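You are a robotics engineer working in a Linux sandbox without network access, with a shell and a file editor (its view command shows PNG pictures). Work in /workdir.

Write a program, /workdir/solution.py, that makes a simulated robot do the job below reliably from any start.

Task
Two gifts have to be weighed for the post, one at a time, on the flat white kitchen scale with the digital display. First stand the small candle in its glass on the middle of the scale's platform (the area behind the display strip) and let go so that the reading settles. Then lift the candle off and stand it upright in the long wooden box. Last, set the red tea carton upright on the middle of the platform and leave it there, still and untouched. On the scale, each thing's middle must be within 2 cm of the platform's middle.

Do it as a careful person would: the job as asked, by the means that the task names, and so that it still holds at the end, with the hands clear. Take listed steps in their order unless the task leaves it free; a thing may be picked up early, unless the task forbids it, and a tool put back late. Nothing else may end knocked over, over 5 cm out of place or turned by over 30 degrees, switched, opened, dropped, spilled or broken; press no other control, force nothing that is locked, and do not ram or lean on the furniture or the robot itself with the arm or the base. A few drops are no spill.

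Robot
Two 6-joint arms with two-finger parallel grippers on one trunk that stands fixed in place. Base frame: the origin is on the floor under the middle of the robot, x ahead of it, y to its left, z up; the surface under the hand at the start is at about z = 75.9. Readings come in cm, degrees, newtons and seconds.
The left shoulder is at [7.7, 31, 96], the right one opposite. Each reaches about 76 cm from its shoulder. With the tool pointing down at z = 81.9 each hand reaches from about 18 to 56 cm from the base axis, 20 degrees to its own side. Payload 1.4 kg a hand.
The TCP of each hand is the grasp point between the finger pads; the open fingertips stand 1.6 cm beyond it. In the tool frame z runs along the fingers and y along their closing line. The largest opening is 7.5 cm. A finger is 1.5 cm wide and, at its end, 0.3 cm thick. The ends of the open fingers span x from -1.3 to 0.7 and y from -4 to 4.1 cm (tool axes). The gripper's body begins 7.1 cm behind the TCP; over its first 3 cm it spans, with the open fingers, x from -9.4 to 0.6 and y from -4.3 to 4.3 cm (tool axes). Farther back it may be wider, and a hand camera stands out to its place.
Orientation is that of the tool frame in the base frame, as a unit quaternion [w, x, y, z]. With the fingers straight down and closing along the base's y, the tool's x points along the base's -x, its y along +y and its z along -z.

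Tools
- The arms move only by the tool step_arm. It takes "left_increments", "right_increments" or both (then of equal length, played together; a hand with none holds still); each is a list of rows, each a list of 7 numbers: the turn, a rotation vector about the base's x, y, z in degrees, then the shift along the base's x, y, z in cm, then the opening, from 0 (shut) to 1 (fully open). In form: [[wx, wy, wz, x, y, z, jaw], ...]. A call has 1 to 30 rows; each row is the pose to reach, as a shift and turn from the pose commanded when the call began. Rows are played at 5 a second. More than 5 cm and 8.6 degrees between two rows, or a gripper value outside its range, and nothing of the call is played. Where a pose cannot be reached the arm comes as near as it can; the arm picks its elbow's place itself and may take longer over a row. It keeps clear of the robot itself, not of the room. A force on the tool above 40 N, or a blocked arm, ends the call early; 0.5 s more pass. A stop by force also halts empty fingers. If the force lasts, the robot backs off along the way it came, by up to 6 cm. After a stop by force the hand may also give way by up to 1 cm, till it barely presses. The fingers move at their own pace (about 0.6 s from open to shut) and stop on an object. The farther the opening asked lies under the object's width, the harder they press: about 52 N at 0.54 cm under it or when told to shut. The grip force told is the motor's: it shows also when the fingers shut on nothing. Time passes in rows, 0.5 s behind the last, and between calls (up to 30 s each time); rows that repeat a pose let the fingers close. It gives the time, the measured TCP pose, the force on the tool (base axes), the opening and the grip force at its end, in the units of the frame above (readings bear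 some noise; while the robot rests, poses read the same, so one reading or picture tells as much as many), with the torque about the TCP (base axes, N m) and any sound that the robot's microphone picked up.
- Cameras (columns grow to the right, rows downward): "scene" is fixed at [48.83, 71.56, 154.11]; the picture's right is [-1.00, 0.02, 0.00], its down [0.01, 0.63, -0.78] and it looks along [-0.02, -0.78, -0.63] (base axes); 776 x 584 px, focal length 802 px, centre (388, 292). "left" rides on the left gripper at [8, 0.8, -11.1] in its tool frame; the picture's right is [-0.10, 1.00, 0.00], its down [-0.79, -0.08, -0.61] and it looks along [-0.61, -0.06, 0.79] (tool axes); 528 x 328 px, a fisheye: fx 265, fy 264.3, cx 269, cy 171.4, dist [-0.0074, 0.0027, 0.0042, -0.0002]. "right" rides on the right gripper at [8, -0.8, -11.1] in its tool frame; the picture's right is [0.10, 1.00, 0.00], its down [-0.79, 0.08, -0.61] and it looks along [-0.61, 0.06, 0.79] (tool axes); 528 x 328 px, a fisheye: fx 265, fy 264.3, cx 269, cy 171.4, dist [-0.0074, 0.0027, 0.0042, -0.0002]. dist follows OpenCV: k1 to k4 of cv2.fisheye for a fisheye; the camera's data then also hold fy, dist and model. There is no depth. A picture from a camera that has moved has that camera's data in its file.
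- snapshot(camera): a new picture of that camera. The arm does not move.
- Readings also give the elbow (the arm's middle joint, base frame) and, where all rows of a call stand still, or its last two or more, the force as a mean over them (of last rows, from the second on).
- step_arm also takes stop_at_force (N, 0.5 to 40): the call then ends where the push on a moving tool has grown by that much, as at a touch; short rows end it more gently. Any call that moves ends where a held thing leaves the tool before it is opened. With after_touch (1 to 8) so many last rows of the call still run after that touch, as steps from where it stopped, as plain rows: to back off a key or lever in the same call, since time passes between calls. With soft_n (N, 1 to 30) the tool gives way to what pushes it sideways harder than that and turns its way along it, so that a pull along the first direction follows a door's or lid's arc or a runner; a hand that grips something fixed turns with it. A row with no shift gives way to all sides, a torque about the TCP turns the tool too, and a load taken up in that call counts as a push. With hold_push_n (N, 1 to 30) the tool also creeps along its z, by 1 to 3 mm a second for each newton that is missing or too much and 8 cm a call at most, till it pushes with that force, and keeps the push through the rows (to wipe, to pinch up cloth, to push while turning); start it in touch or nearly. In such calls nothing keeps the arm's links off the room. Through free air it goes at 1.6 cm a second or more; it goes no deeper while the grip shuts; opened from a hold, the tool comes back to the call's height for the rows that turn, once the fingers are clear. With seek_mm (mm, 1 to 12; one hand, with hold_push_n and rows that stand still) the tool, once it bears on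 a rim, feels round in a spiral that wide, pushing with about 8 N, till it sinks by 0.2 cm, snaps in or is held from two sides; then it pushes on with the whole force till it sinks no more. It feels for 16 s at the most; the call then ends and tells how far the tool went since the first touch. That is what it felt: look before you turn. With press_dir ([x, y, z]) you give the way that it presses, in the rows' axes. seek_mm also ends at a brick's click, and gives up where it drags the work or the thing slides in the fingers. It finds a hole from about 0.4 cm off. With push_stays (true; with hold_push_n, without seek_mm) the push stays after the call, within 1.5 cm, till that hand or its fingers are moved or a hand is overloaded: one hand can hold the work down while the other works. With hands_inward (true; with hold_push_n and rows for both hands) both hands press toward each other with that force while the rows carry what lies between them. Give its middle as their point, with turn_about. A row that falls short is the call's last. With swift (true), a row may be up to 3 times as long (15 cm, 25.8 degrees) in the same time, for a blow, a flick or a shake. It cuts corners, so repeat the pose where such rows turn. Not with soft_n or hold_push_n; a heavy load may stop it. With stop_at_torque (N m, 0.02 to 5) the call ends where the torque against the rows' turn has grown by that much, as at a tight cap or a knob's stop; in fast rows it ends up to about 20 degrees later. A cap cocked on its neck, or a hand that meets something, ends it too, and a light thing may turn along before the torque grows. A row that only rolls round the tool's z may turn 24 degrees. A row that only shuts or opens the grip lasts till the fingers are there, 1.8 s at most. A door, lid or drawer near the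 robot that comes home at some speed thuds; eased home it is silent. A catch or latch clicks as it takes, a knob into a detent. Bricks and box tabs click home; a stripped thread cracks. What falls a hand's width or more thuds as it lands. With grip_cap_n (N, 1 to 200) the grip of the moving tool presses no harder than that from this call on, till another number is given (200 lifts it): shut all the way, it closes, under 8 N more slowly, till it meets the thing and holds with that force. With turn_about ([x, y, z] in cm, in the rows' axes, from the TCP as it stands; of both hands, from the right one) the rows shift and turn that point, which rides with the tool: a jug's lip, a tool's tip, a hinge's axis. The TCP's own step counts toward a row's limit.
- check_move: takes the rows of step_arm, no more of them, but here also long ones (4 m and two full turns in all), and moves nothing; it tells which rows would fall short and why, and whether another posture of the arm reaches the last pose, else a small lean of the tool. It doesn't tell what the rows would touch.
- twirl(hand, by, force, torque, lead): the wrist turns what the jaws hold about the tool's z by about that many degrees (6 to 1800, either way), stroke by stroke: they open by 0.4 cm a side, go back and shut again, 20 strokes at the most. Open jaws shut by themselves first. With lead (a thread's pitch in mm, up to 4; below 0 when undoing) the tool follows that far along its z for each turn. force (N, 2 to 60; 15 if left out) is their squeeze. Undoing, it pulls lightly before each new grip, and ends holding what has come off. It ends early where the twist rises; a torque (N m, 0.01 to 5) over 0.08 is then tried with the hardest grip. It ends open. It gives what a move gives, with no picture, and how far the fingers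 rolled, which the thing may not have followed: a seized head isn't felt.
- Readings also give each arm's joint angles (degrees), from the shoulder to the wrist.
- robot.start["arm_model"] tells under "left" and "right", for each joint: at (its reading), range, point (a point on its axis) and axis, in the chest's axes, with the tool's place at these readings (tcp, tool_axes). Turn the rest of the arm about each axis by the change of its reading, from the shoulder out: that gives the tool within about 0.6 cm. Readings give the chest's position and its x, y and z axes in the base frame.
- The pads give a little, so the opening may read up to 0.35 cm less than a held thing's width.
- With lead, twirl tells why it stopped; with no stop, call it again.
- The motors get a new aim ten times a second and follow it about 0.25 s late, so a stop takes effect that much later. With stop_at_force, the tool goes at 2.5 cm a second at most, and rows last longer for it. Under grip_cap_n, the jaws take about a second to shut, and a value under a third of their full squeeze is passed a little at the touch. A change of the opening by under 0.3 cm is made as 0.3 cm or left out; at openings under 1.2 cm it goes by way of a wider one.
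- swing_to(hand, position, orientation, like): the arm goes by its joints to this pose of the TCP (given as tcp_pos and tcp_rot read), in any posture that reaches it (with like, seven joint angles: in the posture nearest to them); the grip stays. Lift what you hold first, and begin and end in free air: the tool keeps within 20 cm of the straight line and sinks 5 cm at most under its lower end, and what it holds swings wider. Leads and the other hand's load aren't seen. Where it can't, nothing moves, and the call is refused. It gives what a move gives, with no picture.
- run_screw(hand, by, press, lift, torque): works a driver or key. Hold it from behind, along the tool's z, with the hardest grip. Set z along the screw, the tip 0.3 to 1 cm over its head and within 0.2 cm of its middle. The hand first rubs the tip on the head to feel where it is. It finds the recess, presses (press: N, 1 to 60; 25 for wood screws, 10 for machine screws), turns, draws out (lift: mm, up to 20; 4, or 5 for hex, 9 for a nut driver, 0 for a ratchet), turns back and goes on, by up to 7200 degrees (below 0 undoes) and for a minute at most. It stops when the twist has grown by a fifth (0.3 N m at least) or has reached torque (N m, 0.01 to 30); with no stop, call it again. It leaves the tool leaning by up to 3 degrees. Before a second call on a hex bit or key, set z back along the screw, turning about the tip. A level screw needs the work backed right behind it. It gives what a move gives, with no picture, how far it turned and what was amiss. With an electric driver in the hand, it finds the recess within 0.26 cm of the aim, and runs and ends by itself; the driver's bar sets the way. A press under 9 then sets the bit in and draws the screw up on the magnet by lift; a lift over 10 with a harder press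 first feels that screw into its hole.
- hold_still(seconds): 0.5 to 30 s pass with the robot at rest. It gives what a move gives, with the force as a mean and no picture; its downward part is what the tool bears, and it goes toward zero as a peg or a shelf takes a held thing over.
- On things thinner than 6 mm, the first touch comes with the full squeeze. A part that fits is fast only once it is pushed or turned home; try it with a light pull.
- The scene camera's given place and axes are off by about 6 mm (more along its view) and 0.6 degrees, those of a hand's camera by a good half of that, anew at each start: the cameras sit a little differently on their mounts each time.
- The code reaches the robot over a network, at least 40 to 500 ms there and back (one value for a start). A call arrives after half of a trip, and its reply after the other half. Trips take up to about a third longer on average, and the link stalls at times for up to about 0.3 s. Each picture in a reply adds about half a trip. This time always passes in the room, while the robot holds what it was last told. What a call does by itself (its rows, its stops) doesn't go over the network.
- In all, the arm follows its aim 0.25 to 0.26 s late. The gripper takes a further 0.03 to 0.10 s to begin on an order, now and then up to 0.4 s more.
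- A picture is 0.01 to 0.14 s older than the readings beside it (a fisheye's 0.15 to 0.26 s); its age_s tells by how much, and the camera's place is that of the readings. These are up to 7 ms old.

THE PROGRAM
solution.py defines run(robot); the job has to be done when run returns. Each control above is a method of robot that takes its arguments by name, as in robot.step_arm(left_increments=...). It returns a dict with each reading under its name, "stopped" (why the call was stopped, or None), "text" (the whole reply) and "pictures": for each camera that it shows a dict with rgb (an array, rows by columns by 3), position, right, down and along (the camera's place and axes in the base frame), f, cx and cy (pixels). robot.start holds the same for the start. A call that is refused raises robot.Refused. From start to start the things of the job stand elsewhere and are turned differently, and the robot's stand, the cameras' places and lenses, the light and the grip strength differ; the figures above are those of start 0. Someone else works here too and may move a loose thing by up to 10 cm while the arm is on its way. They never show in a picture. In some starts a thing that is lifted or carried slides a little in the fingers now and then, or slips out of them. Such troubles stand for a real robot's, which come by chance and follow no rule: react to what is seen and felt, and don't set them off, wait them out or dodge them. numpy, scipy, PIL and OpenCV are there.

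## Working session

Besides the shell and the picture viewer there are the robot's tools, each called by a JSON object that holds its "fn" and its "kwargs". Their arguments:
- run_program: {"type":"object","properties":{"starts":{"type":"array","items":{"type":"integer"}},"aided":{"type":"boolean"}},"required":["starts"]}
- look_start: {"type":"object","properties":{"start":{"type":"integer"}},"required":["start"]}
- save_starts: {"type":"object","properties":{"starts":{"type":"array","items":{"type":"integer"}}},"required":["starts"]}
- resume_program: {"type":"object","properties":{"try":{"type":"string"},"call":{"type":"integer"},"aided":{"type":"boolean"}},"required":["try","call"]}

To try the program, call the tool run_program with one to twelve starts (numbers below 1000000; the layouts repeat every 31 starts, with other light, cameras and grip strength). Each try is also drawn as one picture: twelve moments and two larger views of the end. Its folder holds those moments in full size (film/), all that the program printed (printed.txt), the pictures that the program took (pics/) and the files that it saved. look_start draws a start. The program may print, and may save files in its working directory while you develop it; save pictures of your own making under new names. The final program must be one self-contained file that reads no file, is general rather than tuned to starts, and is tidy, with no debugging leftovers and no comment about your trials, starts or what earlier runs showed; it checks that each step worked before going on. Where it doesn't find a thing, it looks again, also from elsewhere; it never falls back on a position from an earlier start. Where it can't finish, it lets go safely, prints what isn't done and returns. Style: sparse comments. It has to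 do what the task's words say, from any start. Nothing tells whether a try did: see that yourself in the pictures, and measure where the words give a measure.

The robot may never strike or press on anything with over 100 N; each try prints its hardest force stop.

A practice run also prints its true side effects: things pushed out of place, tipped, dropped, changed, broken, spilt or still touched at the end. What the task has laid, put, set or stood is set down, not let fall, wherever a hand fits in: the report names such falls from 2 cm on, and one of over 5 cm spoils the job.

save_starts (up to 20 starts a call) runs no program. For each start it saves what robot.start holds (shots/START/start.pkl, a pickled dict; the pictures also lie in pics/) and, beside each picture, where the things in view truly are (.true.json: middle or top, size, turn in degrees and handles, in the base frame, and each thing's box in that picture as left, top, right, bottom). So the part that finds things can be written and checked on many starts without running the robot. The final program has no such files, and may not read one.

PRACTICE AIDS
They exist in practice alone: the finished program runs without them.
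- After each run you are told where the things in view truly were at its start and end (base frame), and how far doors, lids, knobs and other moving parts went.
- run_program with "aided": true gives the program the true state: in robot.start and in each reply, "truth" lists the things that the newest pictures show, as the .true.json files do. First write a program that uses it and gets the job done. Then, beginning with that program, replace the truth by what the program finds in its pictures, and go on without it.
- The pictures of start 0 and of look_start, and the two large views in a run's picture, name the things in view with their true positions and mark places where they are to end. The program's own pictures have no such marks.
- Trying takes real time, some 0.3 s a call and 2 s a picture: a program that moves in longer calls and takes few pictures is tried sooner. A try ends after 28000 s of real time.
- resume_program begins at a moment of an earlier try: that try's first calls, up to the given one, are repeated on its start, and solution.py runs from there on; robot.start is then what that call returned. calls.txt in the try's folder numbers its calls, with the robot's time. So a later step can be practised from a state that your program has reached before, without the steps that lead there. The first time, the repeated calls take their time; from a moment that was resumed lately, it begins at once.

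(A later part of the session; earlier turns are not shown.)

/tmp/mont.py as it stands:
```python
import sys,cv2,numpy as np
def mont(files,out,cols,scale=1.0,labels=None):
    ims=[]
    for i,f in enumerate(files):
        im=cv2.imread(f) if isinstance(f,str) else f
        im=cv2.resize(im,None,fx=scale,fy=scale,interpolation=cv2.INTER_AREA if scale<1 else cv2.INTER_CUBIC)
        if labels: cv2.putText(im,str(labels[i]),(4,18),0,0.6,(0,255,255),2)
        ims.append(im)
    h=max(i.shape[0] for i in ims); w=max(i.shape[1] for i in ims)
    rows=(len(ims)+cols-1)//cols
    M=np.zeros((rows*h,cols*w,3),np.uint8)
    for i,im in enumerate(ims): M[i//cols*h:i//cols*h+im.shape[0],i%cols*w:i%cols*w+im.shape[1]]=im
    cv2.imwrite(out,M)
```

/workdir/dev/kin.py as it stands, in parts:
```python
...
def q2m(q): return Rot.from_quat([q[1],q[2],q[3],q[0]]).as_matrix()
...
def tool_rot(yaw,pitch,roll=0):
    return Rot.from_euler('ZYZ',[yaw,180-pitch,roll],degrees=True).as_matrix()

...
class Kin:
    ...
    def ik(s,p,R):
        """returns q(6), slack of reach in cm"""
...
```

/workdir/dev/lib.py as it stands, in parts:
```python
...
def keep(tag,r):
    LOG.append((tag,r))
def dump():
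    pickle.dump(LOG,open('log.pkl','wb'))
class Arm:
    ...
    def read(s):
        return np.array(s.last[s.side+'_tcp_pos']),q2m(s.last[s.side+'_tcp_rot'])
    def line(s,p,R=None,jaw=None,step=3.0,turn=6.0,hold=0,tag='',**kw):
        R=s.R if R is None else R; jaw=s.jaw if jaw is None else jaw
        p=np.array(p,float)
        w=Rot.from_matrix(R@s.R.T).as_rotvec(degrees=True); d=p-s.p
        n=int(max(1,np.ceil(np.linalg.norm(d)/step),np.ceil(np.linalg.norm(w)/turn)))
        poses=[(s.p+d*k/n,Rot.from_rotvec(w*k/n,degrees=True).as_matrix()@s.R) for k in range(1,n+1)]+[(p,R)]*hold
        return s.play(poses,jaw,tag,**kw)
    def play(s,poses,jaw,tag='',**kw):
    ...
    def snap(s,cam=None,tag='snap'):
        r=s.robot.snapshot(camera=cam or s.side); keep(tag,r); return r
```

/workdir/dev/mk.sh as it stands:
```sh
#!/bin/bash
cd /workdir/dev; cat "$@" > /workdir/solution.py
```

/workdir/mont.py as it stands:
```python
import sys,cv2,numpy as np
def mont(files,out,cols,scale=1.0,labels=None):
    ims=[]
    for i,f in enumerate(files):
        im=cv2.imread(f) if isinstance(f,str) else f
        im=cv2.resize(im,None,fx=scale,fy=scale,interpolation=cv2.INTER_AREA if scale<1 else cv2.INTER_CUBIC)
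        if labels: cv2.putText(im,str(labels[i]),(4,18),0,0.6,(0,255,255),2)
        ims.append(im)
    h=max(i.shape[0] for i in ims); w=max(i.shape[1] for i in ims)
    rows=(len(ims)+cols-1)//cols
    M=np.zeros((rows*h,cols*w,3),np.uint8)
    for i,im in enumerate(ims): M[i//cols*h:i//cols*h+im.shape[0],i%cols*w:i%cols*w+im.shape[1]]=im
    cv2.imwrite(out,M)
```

{"fn": "run_program", "kwargs": {"starts": [0], "aided": true}}

```text
start 0: the program ran to its end; ended at 22 s after 21 calls; force stops 0; side effects: none; picture: runs/003_start0/film.png
truly, at the start (base frame, cm): jar candle middle [73.3, 7.6, 80.1], turned -135.0 degrees; kitchen scale pan top [54.3, -6.5, 77.8], turned -45.0 degrees; peg box top [26.2, 8.8, 76.7], turned 95.0 degrees; tea box middle [66.5, -22.6, 79.9], turned -135.0 degrees; kitchen scale tare button middle [50.8, -17.7, 77.9], slid to -0.0 (shut 0.0, open 0.2); peg box middle [26.2, 8.8, 80.5], turned 95.0 degrees; kitchen scale middle [53.0, -7.8, 76.9], turned -45.0 degrees
truly, at the end (base frame, cm): jar candle middle [73.3, 7.6, 80.1], turned -135.0 degrees; kitchen scale pan top [54.3, -6.5, 77.8], turned -45.0 degrees; peg box top [26.2, 8.8, 76.7], turned 95.0 degrees; tea box middle [66.5, -22.6, 79.9], turned -135.0 degrees; wad of napkins middle [72.7, 19.2, 83.6], turned -95.0 degrees; wad of napkins middle [74.3, 18.6, 84.0], turned -95.0 degrees; napkin holder middle [73.5, 19.1, 81.8], turned -95.0 degrees; battery table lamp middle [86.3, 9.2, 89.8], turned -135.0 degrees; oval tray middle [79.2, 10.6, 76.4], turned -85.0 degrees; table pepper shaker middle [78.3, -3.7, 81.0], turned -135.0 degrees; table lamp switch middle [84.3, 11.1, 79.3], turned to 50.0 degrees (shut 0.0, open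 50.0); table salt shaker middle [83.1, -0.3, 81.0], turned -135.0 degrees; kitchen scale middle [53.0, -7.8, 76.9], turned -45.0 degrees; kitchen scale tare button middle [50.8, -17.7, 77.9], slid to -0.0 (shut 0.0, open 0.2); peg box middle [26.2, 8.8, 80.5], turned 95.0 degrees
truly, parts that move: kitchen scale tare button slides from 0 (shut) to 2 (open) mm: -0 at the start, -0 to -0 on the way, -0 at the end; table lamp switch turns from 0 (shut) to 50 (open) degrees: 50 at the start, 50 to 50 on the way, 50 at the end
eft_grip_width: 7.49
left_grasp_force: 0.0
left_joint angles: [-29.6, 5.6, 0.0, 86.4, 87.5, 90.6, -29.5]
left_elbow: [9.98, 32.29, 122.3]
left hand out of reach, approached as far as the arm can: row 1 (row 1: joint 4 at its end (1 is at the shoulder); short by 0.4 cm and 0.0 degrees)
right_tcp_pos: [29.78, -15.19, 96.7]
right_tcp_rot: [0.003, -0.002, 1.0, -0.003]
right_contact_force: [0.1, 0.0, 0.7]
right_ft_torque: [0.0, 0.03, 0.03]
right_grip_width: 7.49
right_grasp_force: 0.0
right_joint angles: [27.9, 10.0, 0.0, 96.6, 73.3, 90.4, 27.7]
right_elbow: [11.78, -26.9, 122.0]
left joints allow a turn about the tool's z of: [90.0, -160.0]
chest position: [0.01, 0.0, 96.0]
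chest axes: [[1.0, 0.0, 0.0], [0.0, 1.0, 0.0], [0.0, 0.0, 1.0]]
dict_keys(['stopped', 'text', 'time_s', 'left_tcp_pos', 'left_tcp_rot', 'left_contact_force', 'left_ft_torque', 'left_grip_width', 'left_grasp_force', 'left_joint angles', 'left_elbow', 'left hand out of reach, approached as far as the arm can', 'right_tcp_pos', 'right_tcp_rot', 'right_contact_force', 'right_ft_torque', 'right_grip_width', 'right_grasp_force', 'right_joint angles', 'right_elbow', "left joints allow a turn about the tool's z of", 'chest position', 'chest axes', 'truth', 'pictures', 'cmd'])
(array([-5.54640452e-02, -1.86180190e+00,  9.63222696e+01, -3.91499670e+00,
        8.92655808e+01, -3.87799084e+01]), np.float64(12.824016556773941))
side left t 5.2 cmd [ 56.07  32.58 122.8 ] err [-0.31  0.35 -2.37] [-0.2 -0.6  0.6] F [-0.4, 1.7, 1.6] w 7.49 0.0 None []
taken
(array([-10.50433699,  -0.70237598,  96.75681405,  -5.49845528,
        78.81718785,  51.11925294]), np.float64(12.953372858697676))
front left t 9.2 cmd [ 56.07  32.58 122.8 ] err [-0.19 -0.13 -2.34] [ 0.6 -0.1  0.4] F [1.5, -1.1, 2.1] w 7.49 0.0 None []
shut left t 11.1 cmd [ 56.07  32.58 122.8 ] err [-0.2  -0.11 -2.44] [ 0.3 -0.4  0.1] F [-1.1, -0.9, 0.8] w 0.0 40.0 None []
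open left t 13.2 cmd [ 56.07  32.58 122.8 ] err [-0.2  -0.12 -2.44] [ 0.2 -0.4 -0. ] F [-0.8, -0.9, 0.0] w 7.49 0.0 None []
view left t 17.0 cmd [ 48.  16. 110.] err [ 1.89  0.25 -1.64] [-4.5 -7.4  2.3] F [-9.9, 2.6, -8.9] w 7.49 0.0 None []
view left t 18.9 cmd [ 55.  14. 102.] err [ 0.4   0.76 -2.48] [-2.9 -2.5  1.7] F [5.6, -2.6, 2.6] w 7.49 0.2 None []
view left t 20.7 cmd [62. 11. 98.] err [ 0.09  1.03 -2.35] [-3.2 -2.6  1.1] F [-1.0, 0.6, 0.3] w 7.49 0.0 None []
view left t 22.2 cmd [66. 10. 96.] err [ 0.28  0.82 -1.5 ] [-3.5 -3.4  0.7] F [-0.4, 0.0, 2.4] w 7.49 0.0 None []
```

```bash
cd /workdir/runs/003_start0; ls . pics film; head -12 printed.txt | cut -c1-400; cat calls.txt | cut -c1-200 | head -8
```

```text
.:
calls.txt
film
film.png
log.pkl
pics
printed.txt
solution.py

film:
00_0s.png
01_5s.png
02_5s.png
03_9s.png
04_11s.png
05_17s.png
06_17s.png
07_17s.png
08_19s.png
09_21s.png
10_22s.png
11_22s.png

pics:
000_left.json
000_left.png
000_right.json
000_right.png
000_scene.json
000_scene.png
004_scene.json
004_scene.png
006_scene.json
006_scene.png
008_scene.json
008_scene.png
009_left.json
009_left.png
013_left.json
013_left.png
014_scene.json
014_scene.png
016_left.json
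016_left.png
017_scene.json
017_scene.png
019_left.json
019_left.png
020_scene.json
020_scene.png
022_left.json
022_left.png
023_scene.json
023_scene.png
/workdir/runs/003_start0 ['.link', 'solution.py', 'printed.txt', 'pics'] True ['Refused', 'start']
 left t 0.8 cmd [ 27.16  44.77 106.16] err [-0.02 -0.05 -2.79] [ 0.2 -0.3 -0.1] F [-4.1, -2.3, -2.3] w 7.49 0.0 None []
time_s: 0.8
left_tcp_pos: [27.14, 44.72, 103.37]
left_tcp_rot: [0.001, 0.0, 1.0, 0.007]
left_contact_force: [-4.1, -2.3, -2.3]
left_ft_torque: [0.01, -0.09, 0.01]
left_grip_width: 7.49
left_grasp_force: 0.0
left_joint angles: [-29.6, 5.6, 0.0, 86.4, 87.5, 90.6, -29.5]
left_elbow: [9.98, 32.29, 122.3]
left hand out of reach, approached as far as the arm can: row 1 (row 1: joint 4 at its end (1 is at the shoulder); short by 0.4 cm and 0.0 degrees)
1 0.8 s step_arm
2 5.2 s step_arm
3 5.2 s snapshot
4 9.2 s step_arm
5 9.3 s snapshot
6 11.1 s step_arm
7 11.1 s snapshot
8 11.2 s snapshot
```

```bash
cd /workdir; python3 -c "
from mont import mont
P='runs/003_start0/pics/'
mont([P+f for f in ['004_scene.png','006_scene.png','008_scene.png','023_scene.png']],'/tmp/v/a.png',2,1.2)
mont([P+f for f in ['009_left.png','013_left.png','016_left.png','019_left.png','022_left.png']],'/tmp/v/b.png',3,1.2)
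"
```

```text
(no output)
```

View /tmp/v/a.png

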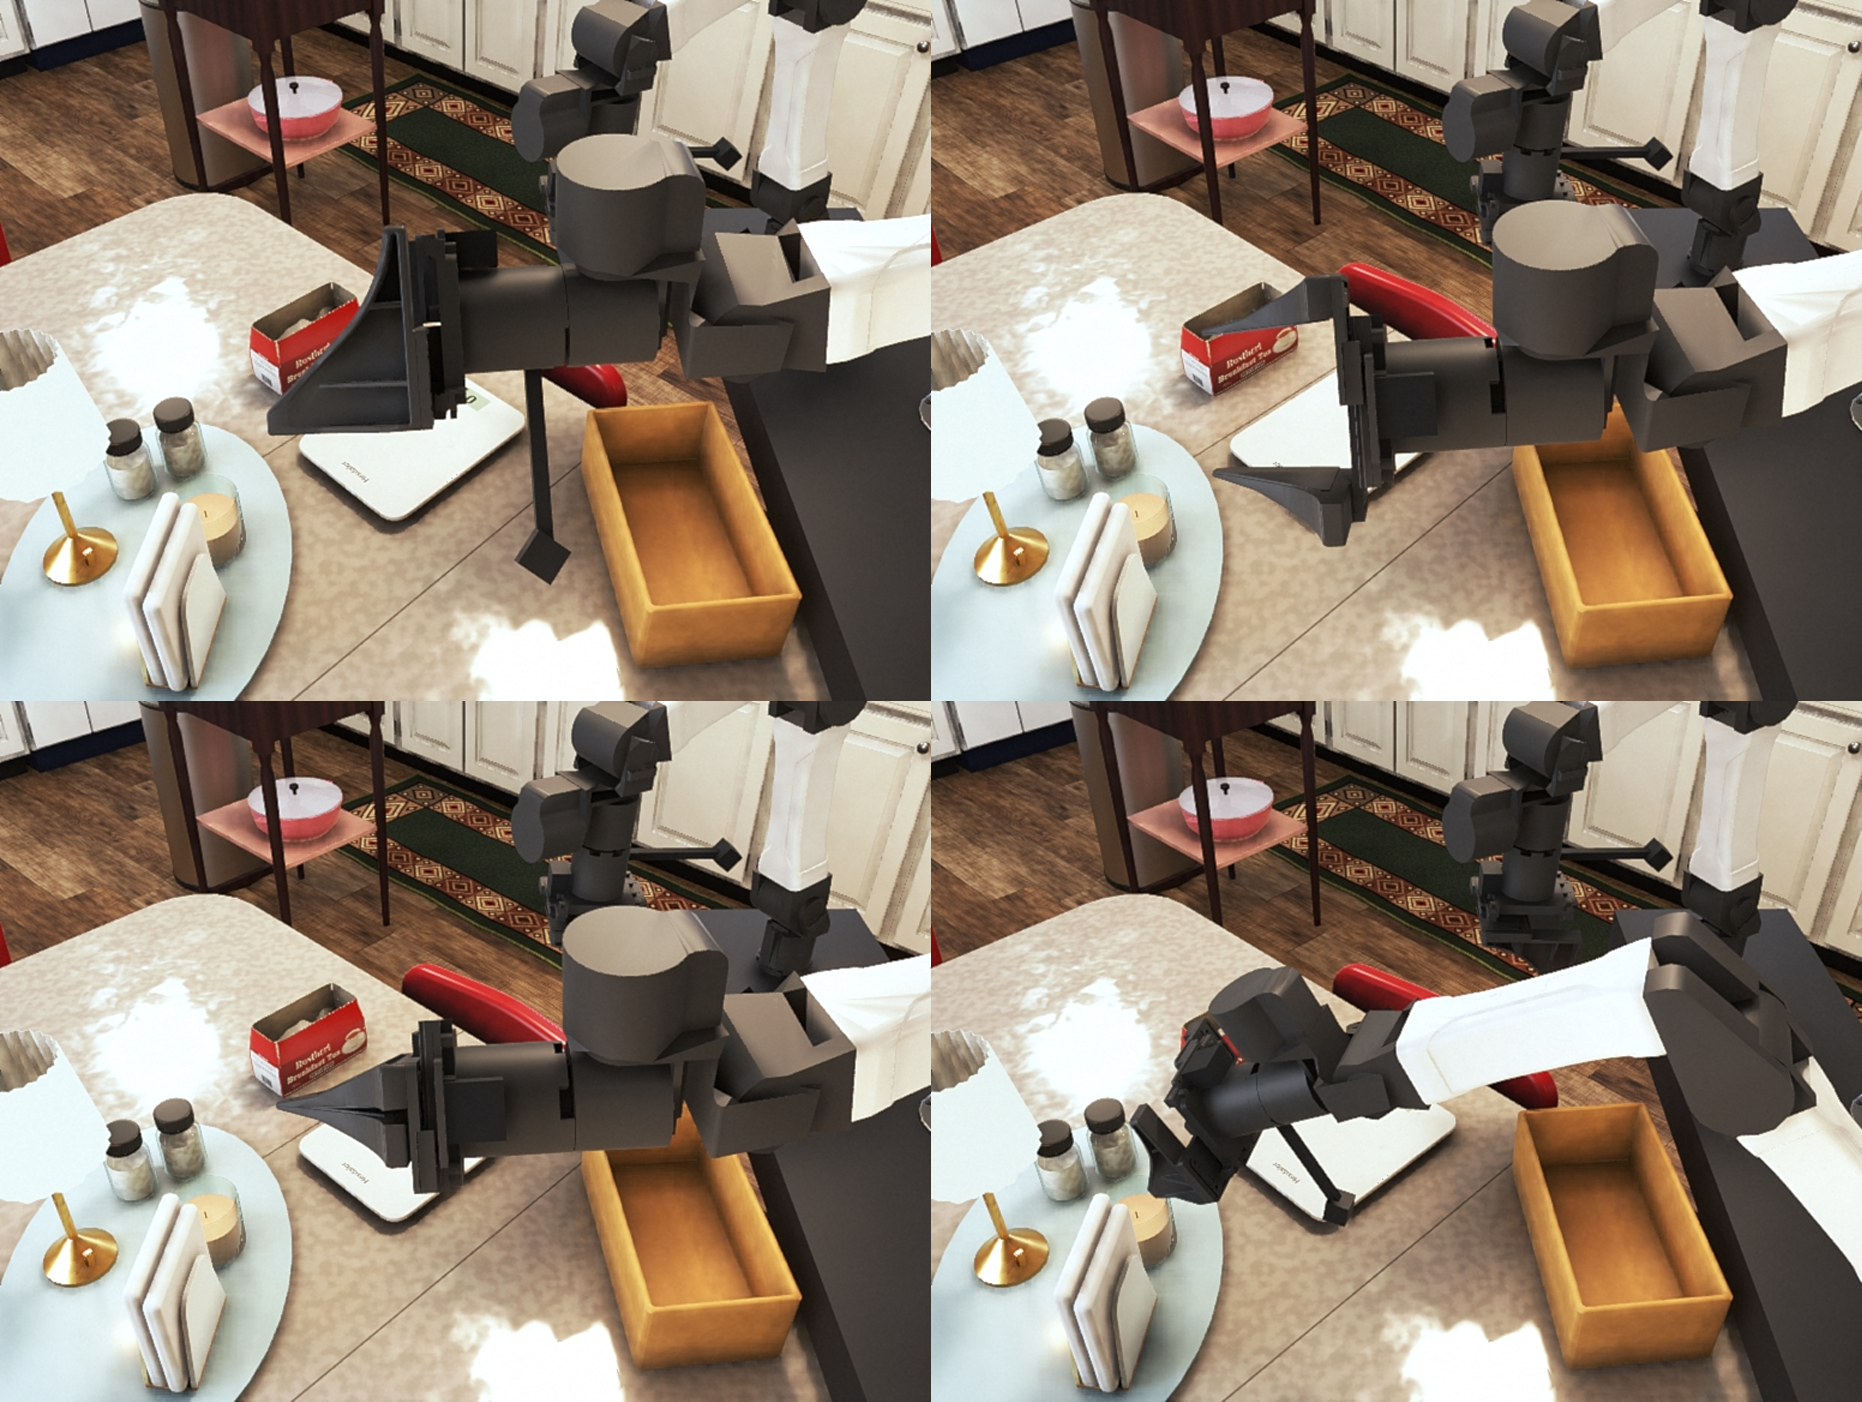

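View /tmp/v/b.png

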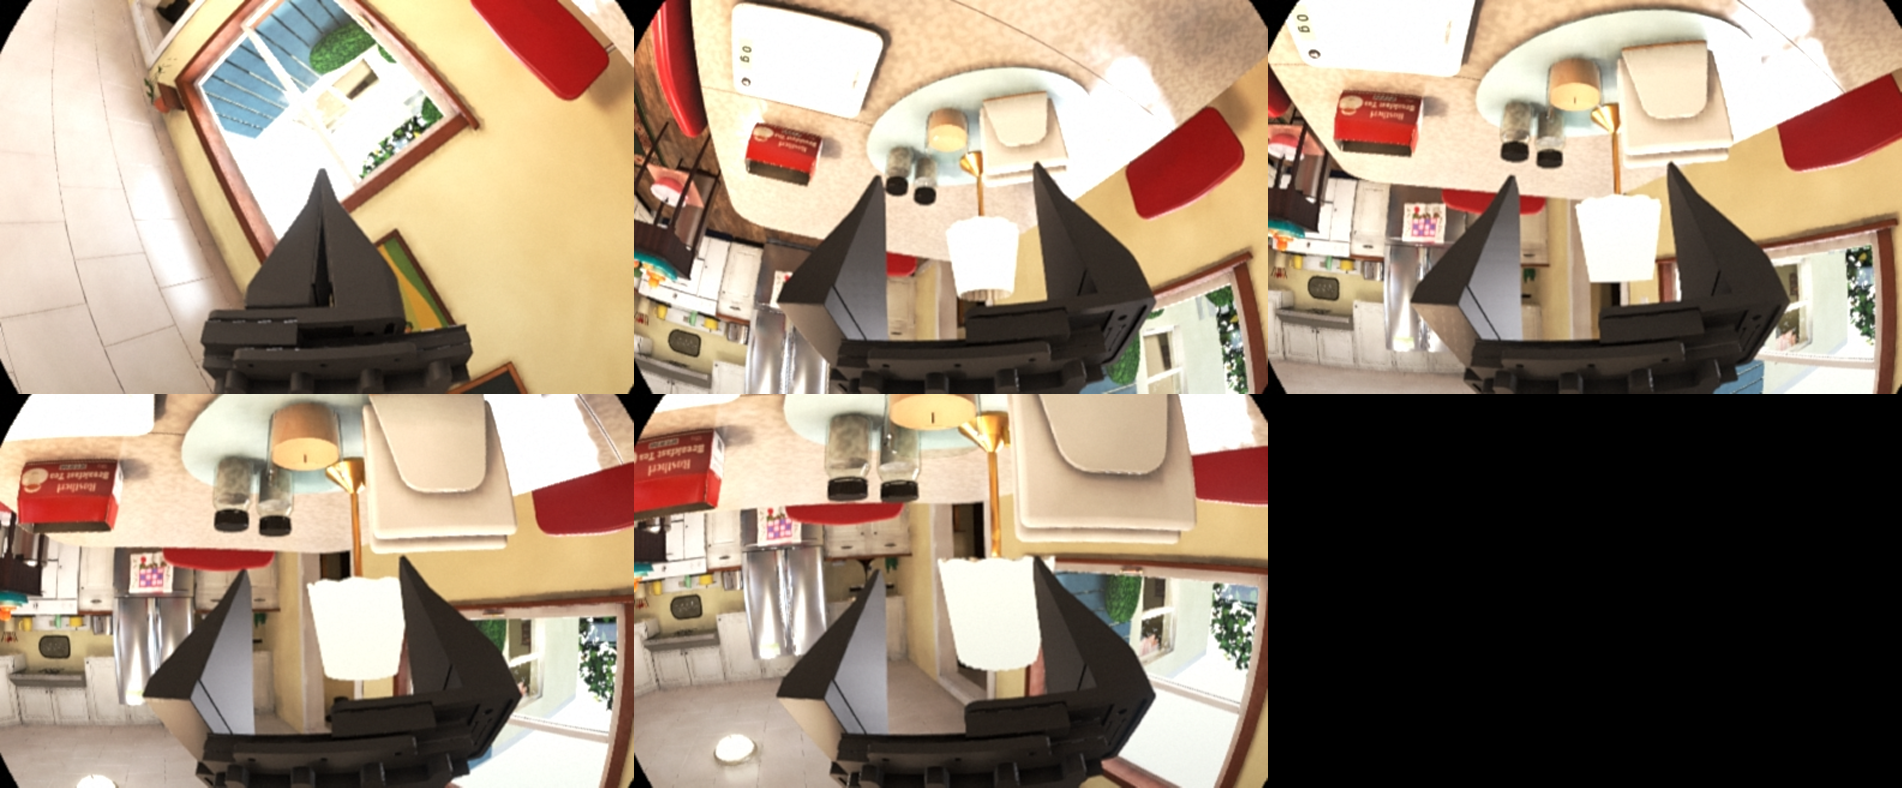

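```bash
cd /workdir/dev && cat > cam.py <<'E'
import cv2
class Cam:
    def __init__(s,pic):
        s.rgb=np.asarray(pic['rgb']); s.h,s.w=s.rgb.shape[:2]
        s.o=np.array(pic['position'],float)
        u,_,vt=np.linalg.svd(np.c_[pic['right'],pic['down'],pic['along']]); s.R=u@vt
        s.f=np.array([pic['f'],pic.get('fy',pic['f'])]); s.c=np.array([pic['cx'],pic['cy']])-0.5
        s.k=np.array(pic['dist']) if pic.get('model')=='fisheye' else None
    def project(s,P):
        q=(np.asarray(P,float)-s.o)@s.R
        if s.k is None: return q[...,:2]/np.maximum(q[...,2:],1e-3)*s.f+s.c
        r=np.hypot(q[...,0],q[...,1])+1e-9; t=np.arctan2(r,q[...,2]); t2=t*t
        d=t*(1+t2*(s.k[0]+t2*(s.k[1]+t2*(s.k[2]+t2*s.k[3]))))
        return q[...,:2]*(d/r)[...,None]*s.f+s.c
    def rays(s,uv):
        m=(np.asarray(uv,float)-s.c)/s.f
        if s.k is None:
            q=np.concatenate([m,np.ones_like(m[...,:1])],-1); q/=np.linalg.norm(q,axis=-1,keepdims=True)
        else:
            d=np.hypot(m[...,0],m[...,1])+1e-9; t=d
            for _ in range(4):
                t2=t*t; t=d/(1+t2*(s.k[0]+t2*(s.k[1]+t2*(s.k[2]+t2*s.k[3]))))
            q=np.concatenate([m*(np.sin(t)/d)[...,None],np.cos(t)[...,None]],-1)
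        return q@s.R.T
    def on_level(s,uv,z):
        d=s.rays(uv); return s.o+d*((z-s.o[2])/np.minimum(d[...,2:],-1e-3))
E
cat > base.py <<'E'
import sys; sys.path.insert(0,'/workdir')
exec(open('/workdir/dev/kin.py').read()); exec(open('/workdir/dev/cam.py').read())
import pickle,json,glob
from mont import mont
np.set_printoptions(precision=2,suppress=True,linewidth=160)
E
cat > /tmp/g.py <<'E'
exec(open('/workdir/dev/base.py').read())
L=pickle.load(open('/workdir/runs/003_start0/log.pkl','rb'))
last=None; ims=[]
for tag,r in L:
    if 'left_tcp_pos' in r: last=r
    if tag in('side','front') and r.get('pictures'):
        print(tag,list(r.keys()))
        c=Cam(r['pictures']['scene']); p=np.array(last['left_tcp_pos']); R=q2m(last['left_tcp_rot'])
        for lev in ([4.0,0] if tag=='side' else [-4.4]):
            S=28; zz,aa=np.meshgrid(np.arange(4,-30,-1/S),np.arange(-13,11,1/S))
            T=np.stack([aa,np.full_like(aa,lev),zz],-1) if tag=='side' else np.stack([np.full_like(aa,lev),aa,zz],-1)
            uv=c.project(p+T@R.T).astype(np.float32)
            im=cv2.remap(c.rgb[...,::-1].copy(),uv[...,0],uv[...,1],cv2.INTER_CUBIC)
            im=(255*(im/255.)**0.6).astype(np.uint8)
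            for z in range(4,-30,-2): cv2.line(im,((4-z)*S,0),((4-z)*S,2000),(0,200,0),1); cv2.putText(im,str(z),((4-z)*S+2,12),0,.45,(255,0,0),1)
            for a in range(-12,11,2): cv2.line(im,(0,(a+13)*S),(2000,(a+13)*S),(0,200,0),1); cv2.putText(im,str(a),(2,(a+13)*S-2),0,.45,(255,0,0),1)
            ims.append(im)
mont(ims,'/tmp/v/a.png',2)
print(L[-2][1]['truth'])
E
python3 /tmp/g.py
```

```text
side ['stopped', 'text', 'taken', 'truth', 'pictures']
front ['stopped', 'text', 'taken', 'truth', 'pictures']
[{'name': 'jar candle', 'centre': [73.3, 7.6, 80.1], 'size': [7.0, 7.0, 6.6], 'yaw': -135.0, 'tilt': 0, 'foot_top_z': [76.8, 83.4]}, {'name': 'kitchen scale pan', 'top': [54.3, -6.5, 77.8], 'size': [14.6, 14.0], 'yaw': -45.0}, {'name': 'peg box', 'top': [26.2, 8.8, 76.7], 'size': [24.6, 12.6], 'yaw': 95.0}, {'name': 'tea box', 'centre': [66.5, -22.6, 79.9], 'size': [14.0, 6.6, 7.8], 'yaw': -135.0, 'tilt': 0, 'foot_top_z': [76.0, 83.8]}, {'name': 'wad of napkins', 'centre': [72.7, 19.2, 83.6], 'size': [11.5, 1.5, 12.5], 'yaw': -95.0, 'tilt': 0, 'foot_top_z': [77.4, 89.9]}, {'name': 'wad of napkins', 'centre': [74.3, 18.6, 84.0], 'size': [11.5, 1.5, 13.3], 'yaw': -95.0, 'tilt': 0, 'foot_top_z': [77.4, 90.7]}, {'name': 'napkin holder', 'centre': [73.5, 19.1, 81.8], 'size': [10.0, 4.8, 10.0], 'yaw': -95.0, 'tilt': 0, 'foot_top_z': [76.8, 86.8]}, {'name': 'battery table lamp', 'centre': [86.3, 9.2, 89.8], 'size': [11.6, 11.6, 26.0], 'yaw': -135.0, 'tilt': 0, 'foot_top_z': [76.8, 102.8]}, {'name': 'oval tray', 'centre': [79.2, 10.6, 76.4], 'size': [42.6, 28.4, 0.8], 'yaw': -85.0, 'tilt': 0, 'foot_top_z': [76.0, 76.8]}, {'name': 'table pepper shaker', 'centre': [78.3, -3.7, 81.0], 'size': [4.8, 4.8, 8.5], 'yaw': -135.0, 'tilt': 0, 'foot_top_z': [76.8, 85.3]}, {'name':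 'table lamp switch', 'centre': [84.3, 11.1, 79.3], 'handles': [[84.2, 11.2, 79.9]], 'moves': 'turns', 'axis': [0.71, 0.71, 0.0], 'pivot': [84.6, 10.9, 78.1], 'now': 50.0, 'shut_open': [0.0, 50.0]}, {'name': 'table salt shaker', 'centre': [83.1, -0.3, 81.0], 'size': [4.8, 4.8, 8.5], 'yaw': -135.0, 'tilt': 0, 'foot_top_z': [76.8, 85.3]}, {'name': 'kitchen scale', 'centre': [53.0, -7.8, 76.9], 'size': [17.0, 22.0, 1.8], 'yaw': -45.0, 'tilt': 0, 'foot_top_z': [76.0, 77.8]}, {'name': 'kitchen scale tare button', 'centre': [50.8, -17.7, 77.9], 'handles': [[50.8, -17.7, 78.1]], 'moves': 'slides', 'axis': [0.0, 0.0, -1.0], 'now': -0.0, 'shut_open': [0.0, 0.2]}, {'name': 'peg box', 'centre': [26.2, 8.8, 80.5], 'size': [26.0, 14.0, 9.0], 'yaw': 95.0, 'tilt': 0, 'foot_top_z': [76.0, 85.0]}]
```

View /tmp/v/a.png

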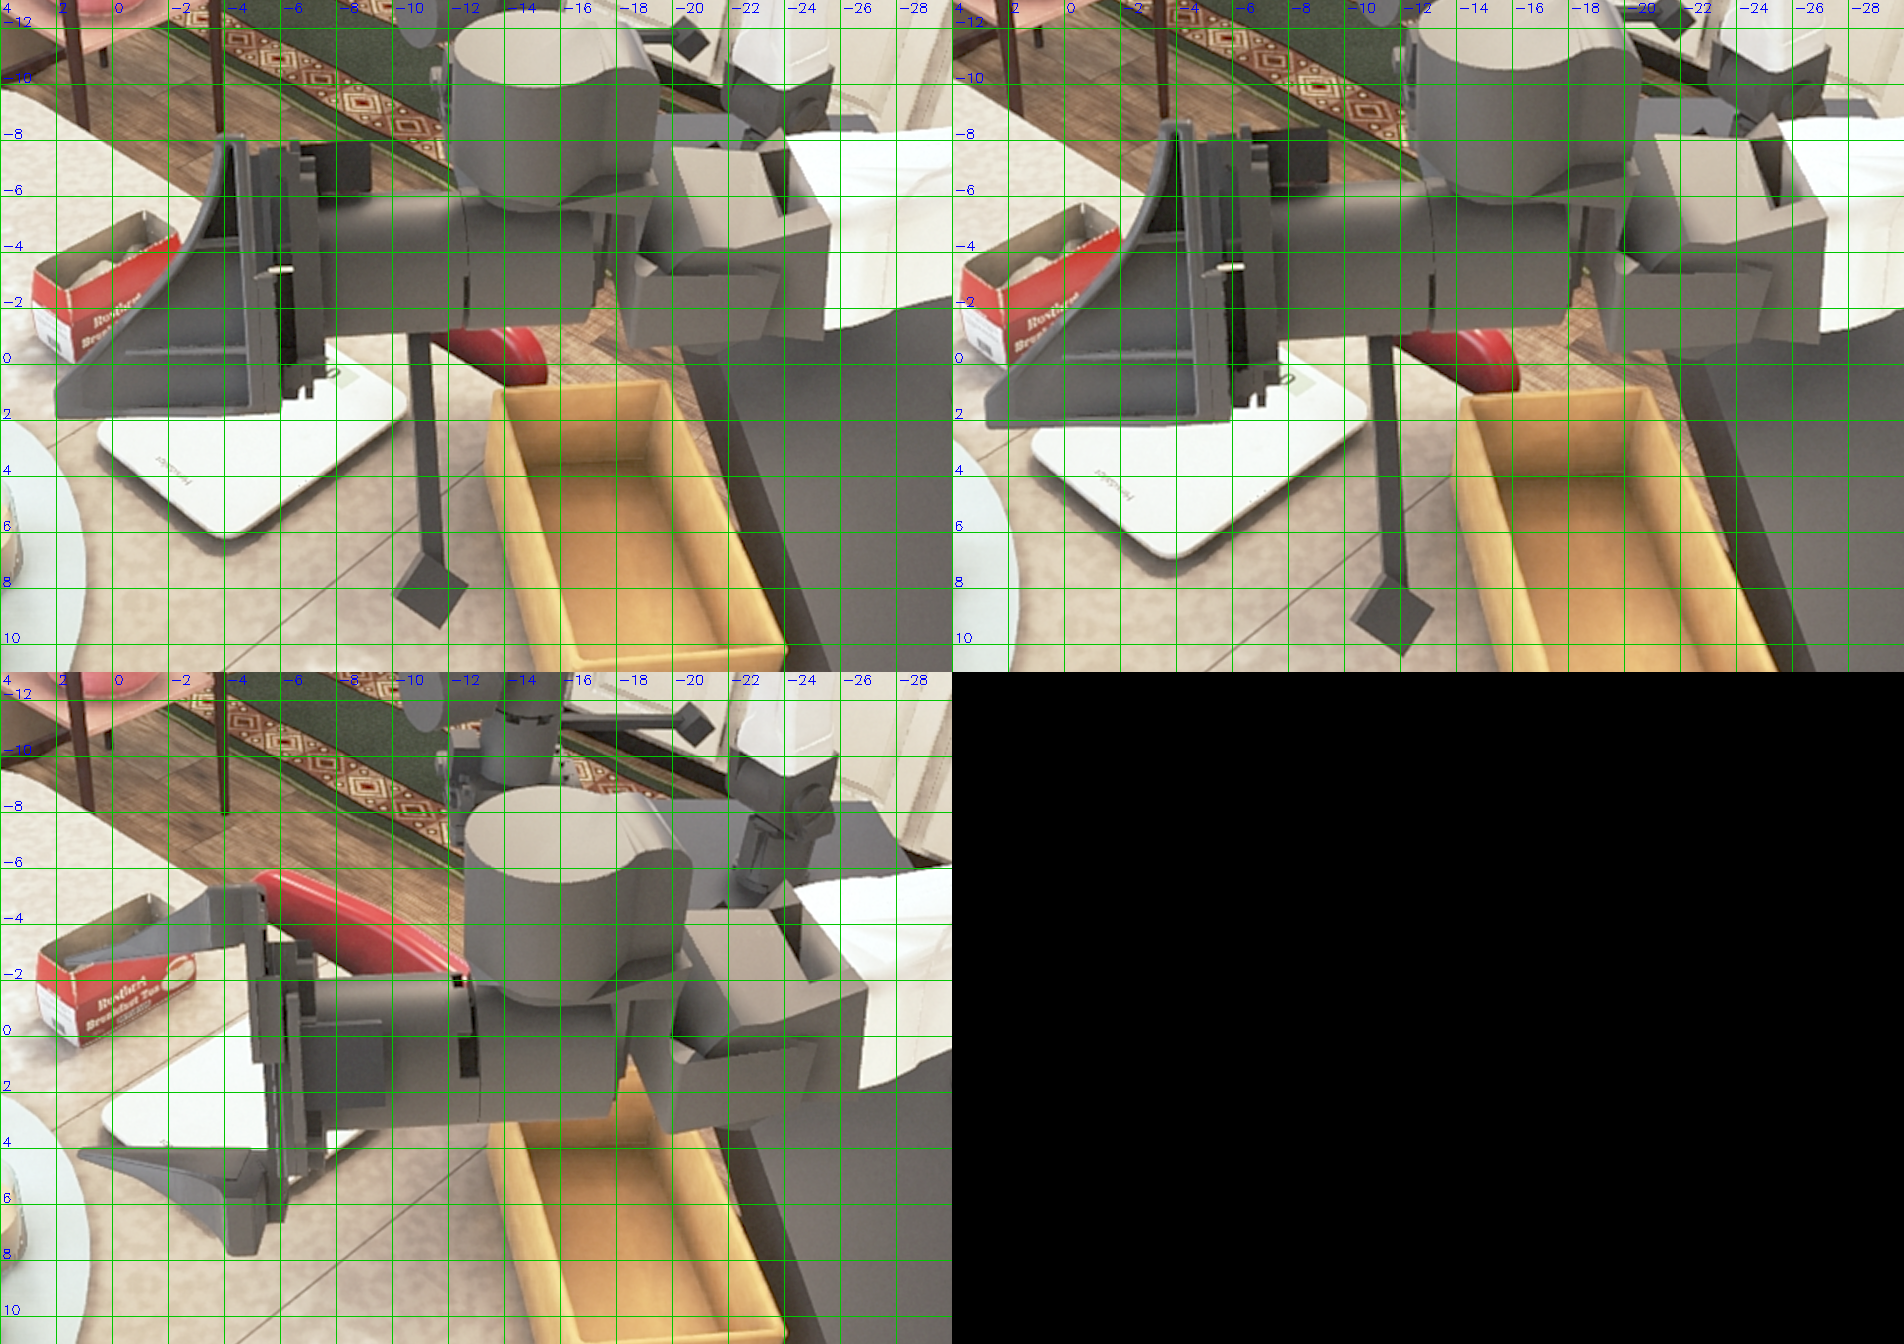

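```bash
cd /workdir/dev && cat >> base.py <<'E'
def truth_of(s):
    th={}
    for c in ['scene','left','right']:
        for t in json.load(open(f'/workdir/shots/{s}/pics/000_{c}.true.json'))['things']:
            th.setdefault(t['name']+('_top' if 'top' in t else ''),t)
    if 'peg box' not in th and 'peg box_top' in th:
        t=th['peg box_top']; th['peg box']=dict(centre=t['top'][:2]+[80.5],yaw=t['yaw'])
    return th
def start_of(s): return pickle.load(open(f'/workdir/shots/{s}/start.pkl','rb'))
def rz(a):
    c,s=np.cos(np.radians(a)),np.sin(np.radians(a)); return np.array([[c,-s,0],[s,c,0],[0,0,1.]])
def rect(c,ctr,yaw,z,half,S,grid=2):
    xx,yy=np.meshgrid(np.arange(-half,half,1/S),np.arange(half,-half,-1/S))
    P=np.stack([xx,yy,0*xx],-1)@rz(yaw).T+[ctr[0],ctr[1],z]
    uv=c.project(P).astype(np.float32)
    im=cv2.remap(c.rgb[...,::-1].copy(),uv[...,0],uv[...,1],cv2.INTER_CUBIC)
    if grid:
        for a in range(-int(half)//grid*grid,int(half),grid):
            k=int((a+half)*S); cv2.line(im,(k,0),(k,6),(255,0,0),1); cv2.putText(im,str(a),(k-5,18),0,.35,(255,0,0),1)
            k=int((half-a)*S); cv2.line(im,(0,k),(6,k),(255,0,0),1); cv2.putText(im,str(a),(8,k+3),0,.35,(255,0,0),1)
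    return im
E
cat > /tmp/g.py <<'E'
exec(open('/workdir/dev/base.py').read())
ims=[]
for s in [8,9,29,30,33,13,23,27]:
    th=truth_of(s); c=Cam(start_of(s)['pictures']['scene']); t=th['kitchen scale']
    ims.append(rect(c,t['centre'],t['yaw'],77.8,15,16))
mont(ims,'/tmp/v/a.png',4)
print(th['kitchen scale'],th['kitchen scale pan_top'],th['kitchen scale tare button'])
E
python3 /tmp/g.py
```

```text
{'name': 'kitchen scale', 'centre': [55.9, 3.5, 76.9], 'size': [17.0, 22.0, 1.8], 'yaw': -135.0, 'tilt': 0, 'foot_top_z': [76.0, 77.8], 'box': [335, 267, 474, 410]} {'name': 'kitchen scale pan', 'top': [57.1, 2.3, 77.8], 'size': [14.6, 14.0], 'yaw': -135.0} {'name': 'kitchen scale tare button', 'centre': [45.9, 5.7, 77.9], 'handles': [[45.9, 5.7, 78.1]], 'moves': 'slides', 'axis': [0.0, 0.0, -1.0], 'now': -0.0, 'shut_open': [0.0, 0.2], 'box': [349, 282, 361, 293]}
```

View /tmp/v/a.png

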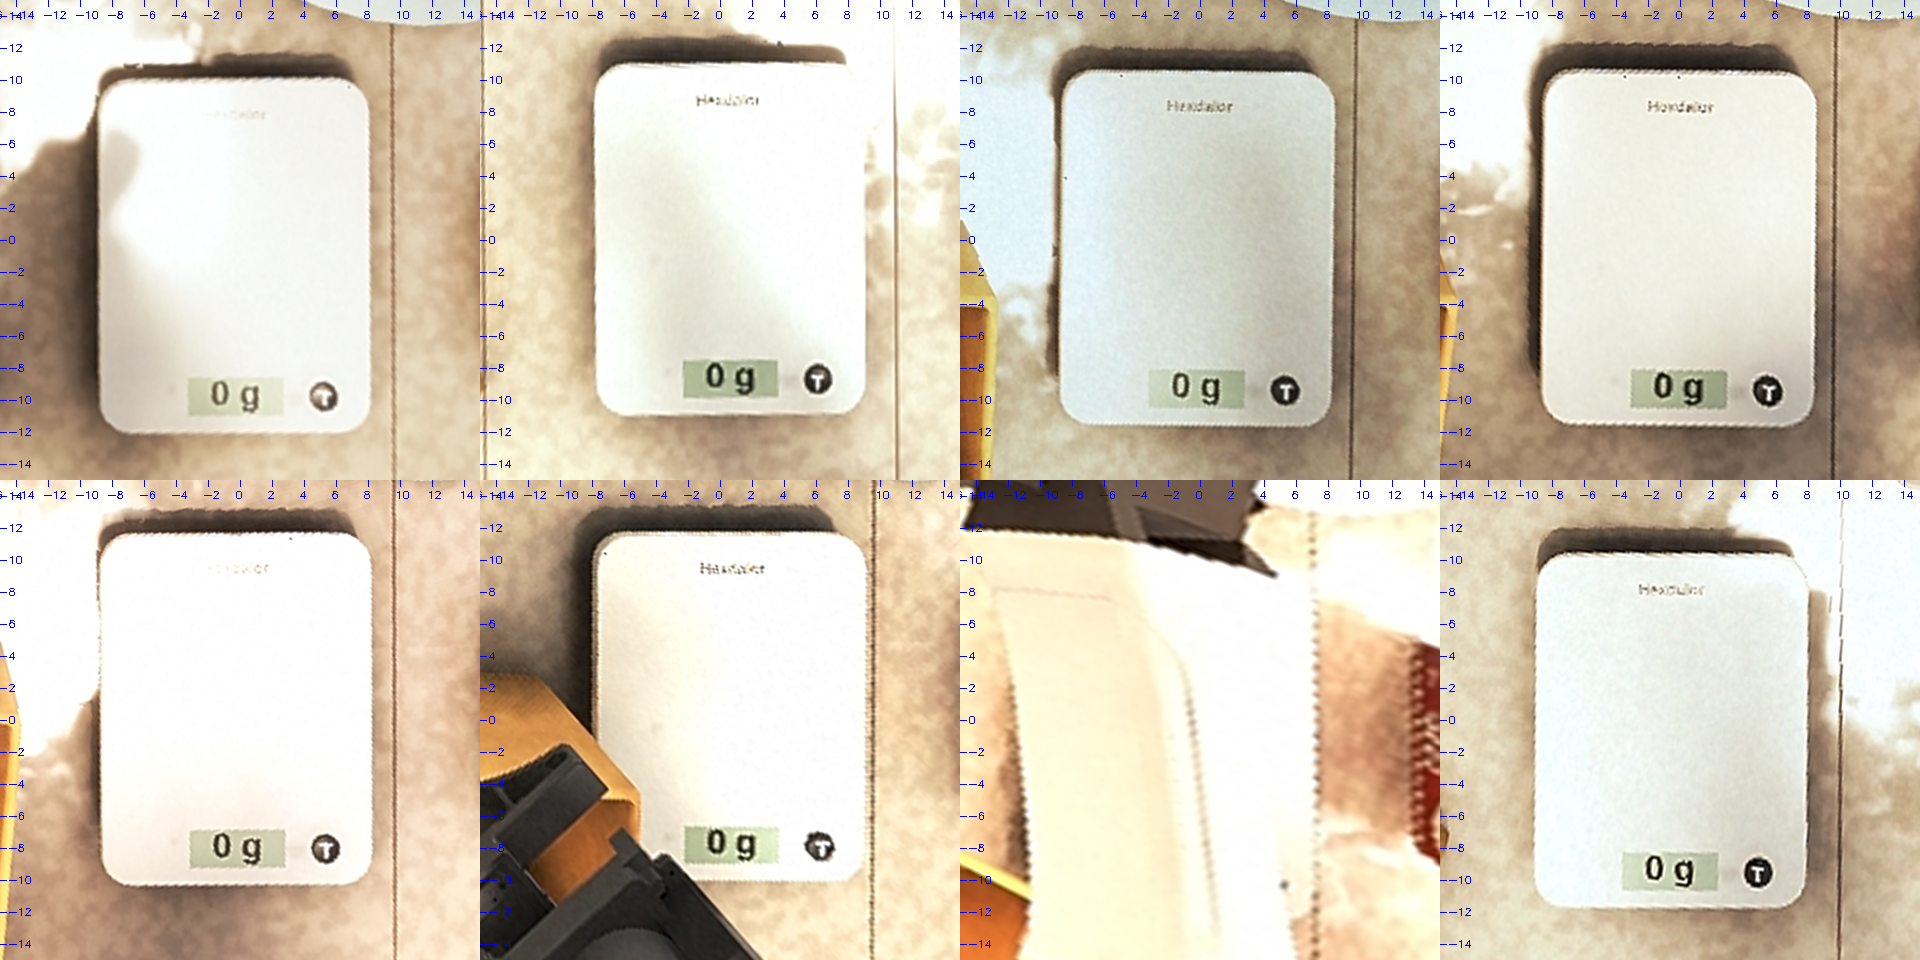

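```bash
cd /workdir/dev && cat >> lib.py <<'E'
    def fk(s,q):
        p,R,_=s.kin.c.fk(np.insert(q,2,0)); return p,R
    def goto(s,p,R,hold=1,tag='',**kw):
        q0,_=s.kin.ik(s.p,s.R); q1,sl=s.kin.ik(p,R)
        if sl<0.1 or (q1<s.kin.lo+2).any() or (q1>s.kin.hi-2).any(): print('UNREACHABLE',tag,p,q1.round(),sl); return None
        for n in range(1,200):
            P=[s.fk(q0+(q1-q0)*k/n) for k in range(n+1)]
            if all(np.linalg.norm(a[0]-b[0])<4 and Rot.from_matrix(a[1]@b[1].T).magnitude()<np.radians(7.5) for a,b in zip(P,P[1:])): break
        return s.play(P[1:-1]+[(np.array(p,float),R)]*(1+hold),s.jaw,tag,**kw)
E
cat > e2.py <<'E'
def run(robot):
    keep('start',robot.start)
    T={t['name']:t for t in robot.start['truth']}
    S=np.array(T['kitchen scale pan']['top'])
    A={k:Arm(robot,k) for k in('left','right')}
    for k,sg in(('left',1),('right',-1)):
        A[k].goto([22,sg*50,102],tool_rot(sg*50,15),tag='park')
    A['left'].snap('scene')
    for k,sg in(('left',1),('right',-1)):
        a=A[k]; d=S-a.kin.base; az=np.degrees(np.arctan2(d[1],d[0]))
        for back,z,dy,pitch,roll in ((22,100,0,0,0),(14,99,0,0,0),(18,104,0,15,0),(12,100,25,10,0),(12,100,-25,10,0),(12,98,0,25,0),(14,98,0,40,0),(8,97,0,40,0),(8,97,25,40,0),(8,97,-25,40,0),(16,97,0,55,0),(12,98,0,10,60),(12,98,0,10,-60),(14,99,0,0,0)):
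            p=S-back*np.array([np.cos(np.radians(az)),np.sin(np.radians(az)),0]); p[2]=z
            if a.goto(p,tool_rot(az+dy,pitch,roll),tag='view'): a.snap()
        p=S.copy(); p[2]=98; R=tool_rot(az,55); a.goto(p,R,tag='far'); a.snap('scene')
        if k=='left':
            for ax in range(3):
                for st in (.2,.2,.2,.2,-.2,-.2,-.2,-.2,-.2,-.2,.4):
                    p=p+np.eye(3)[ax]*st; a.line(p,R,tag='step%d'%ax)
        a.goto([22,sg*50,102],tool_rot(sg*50,15),tag='park')
    dump()
E
./mk.sh kin.py lib.py e2.py
```

```text
(no output)
```

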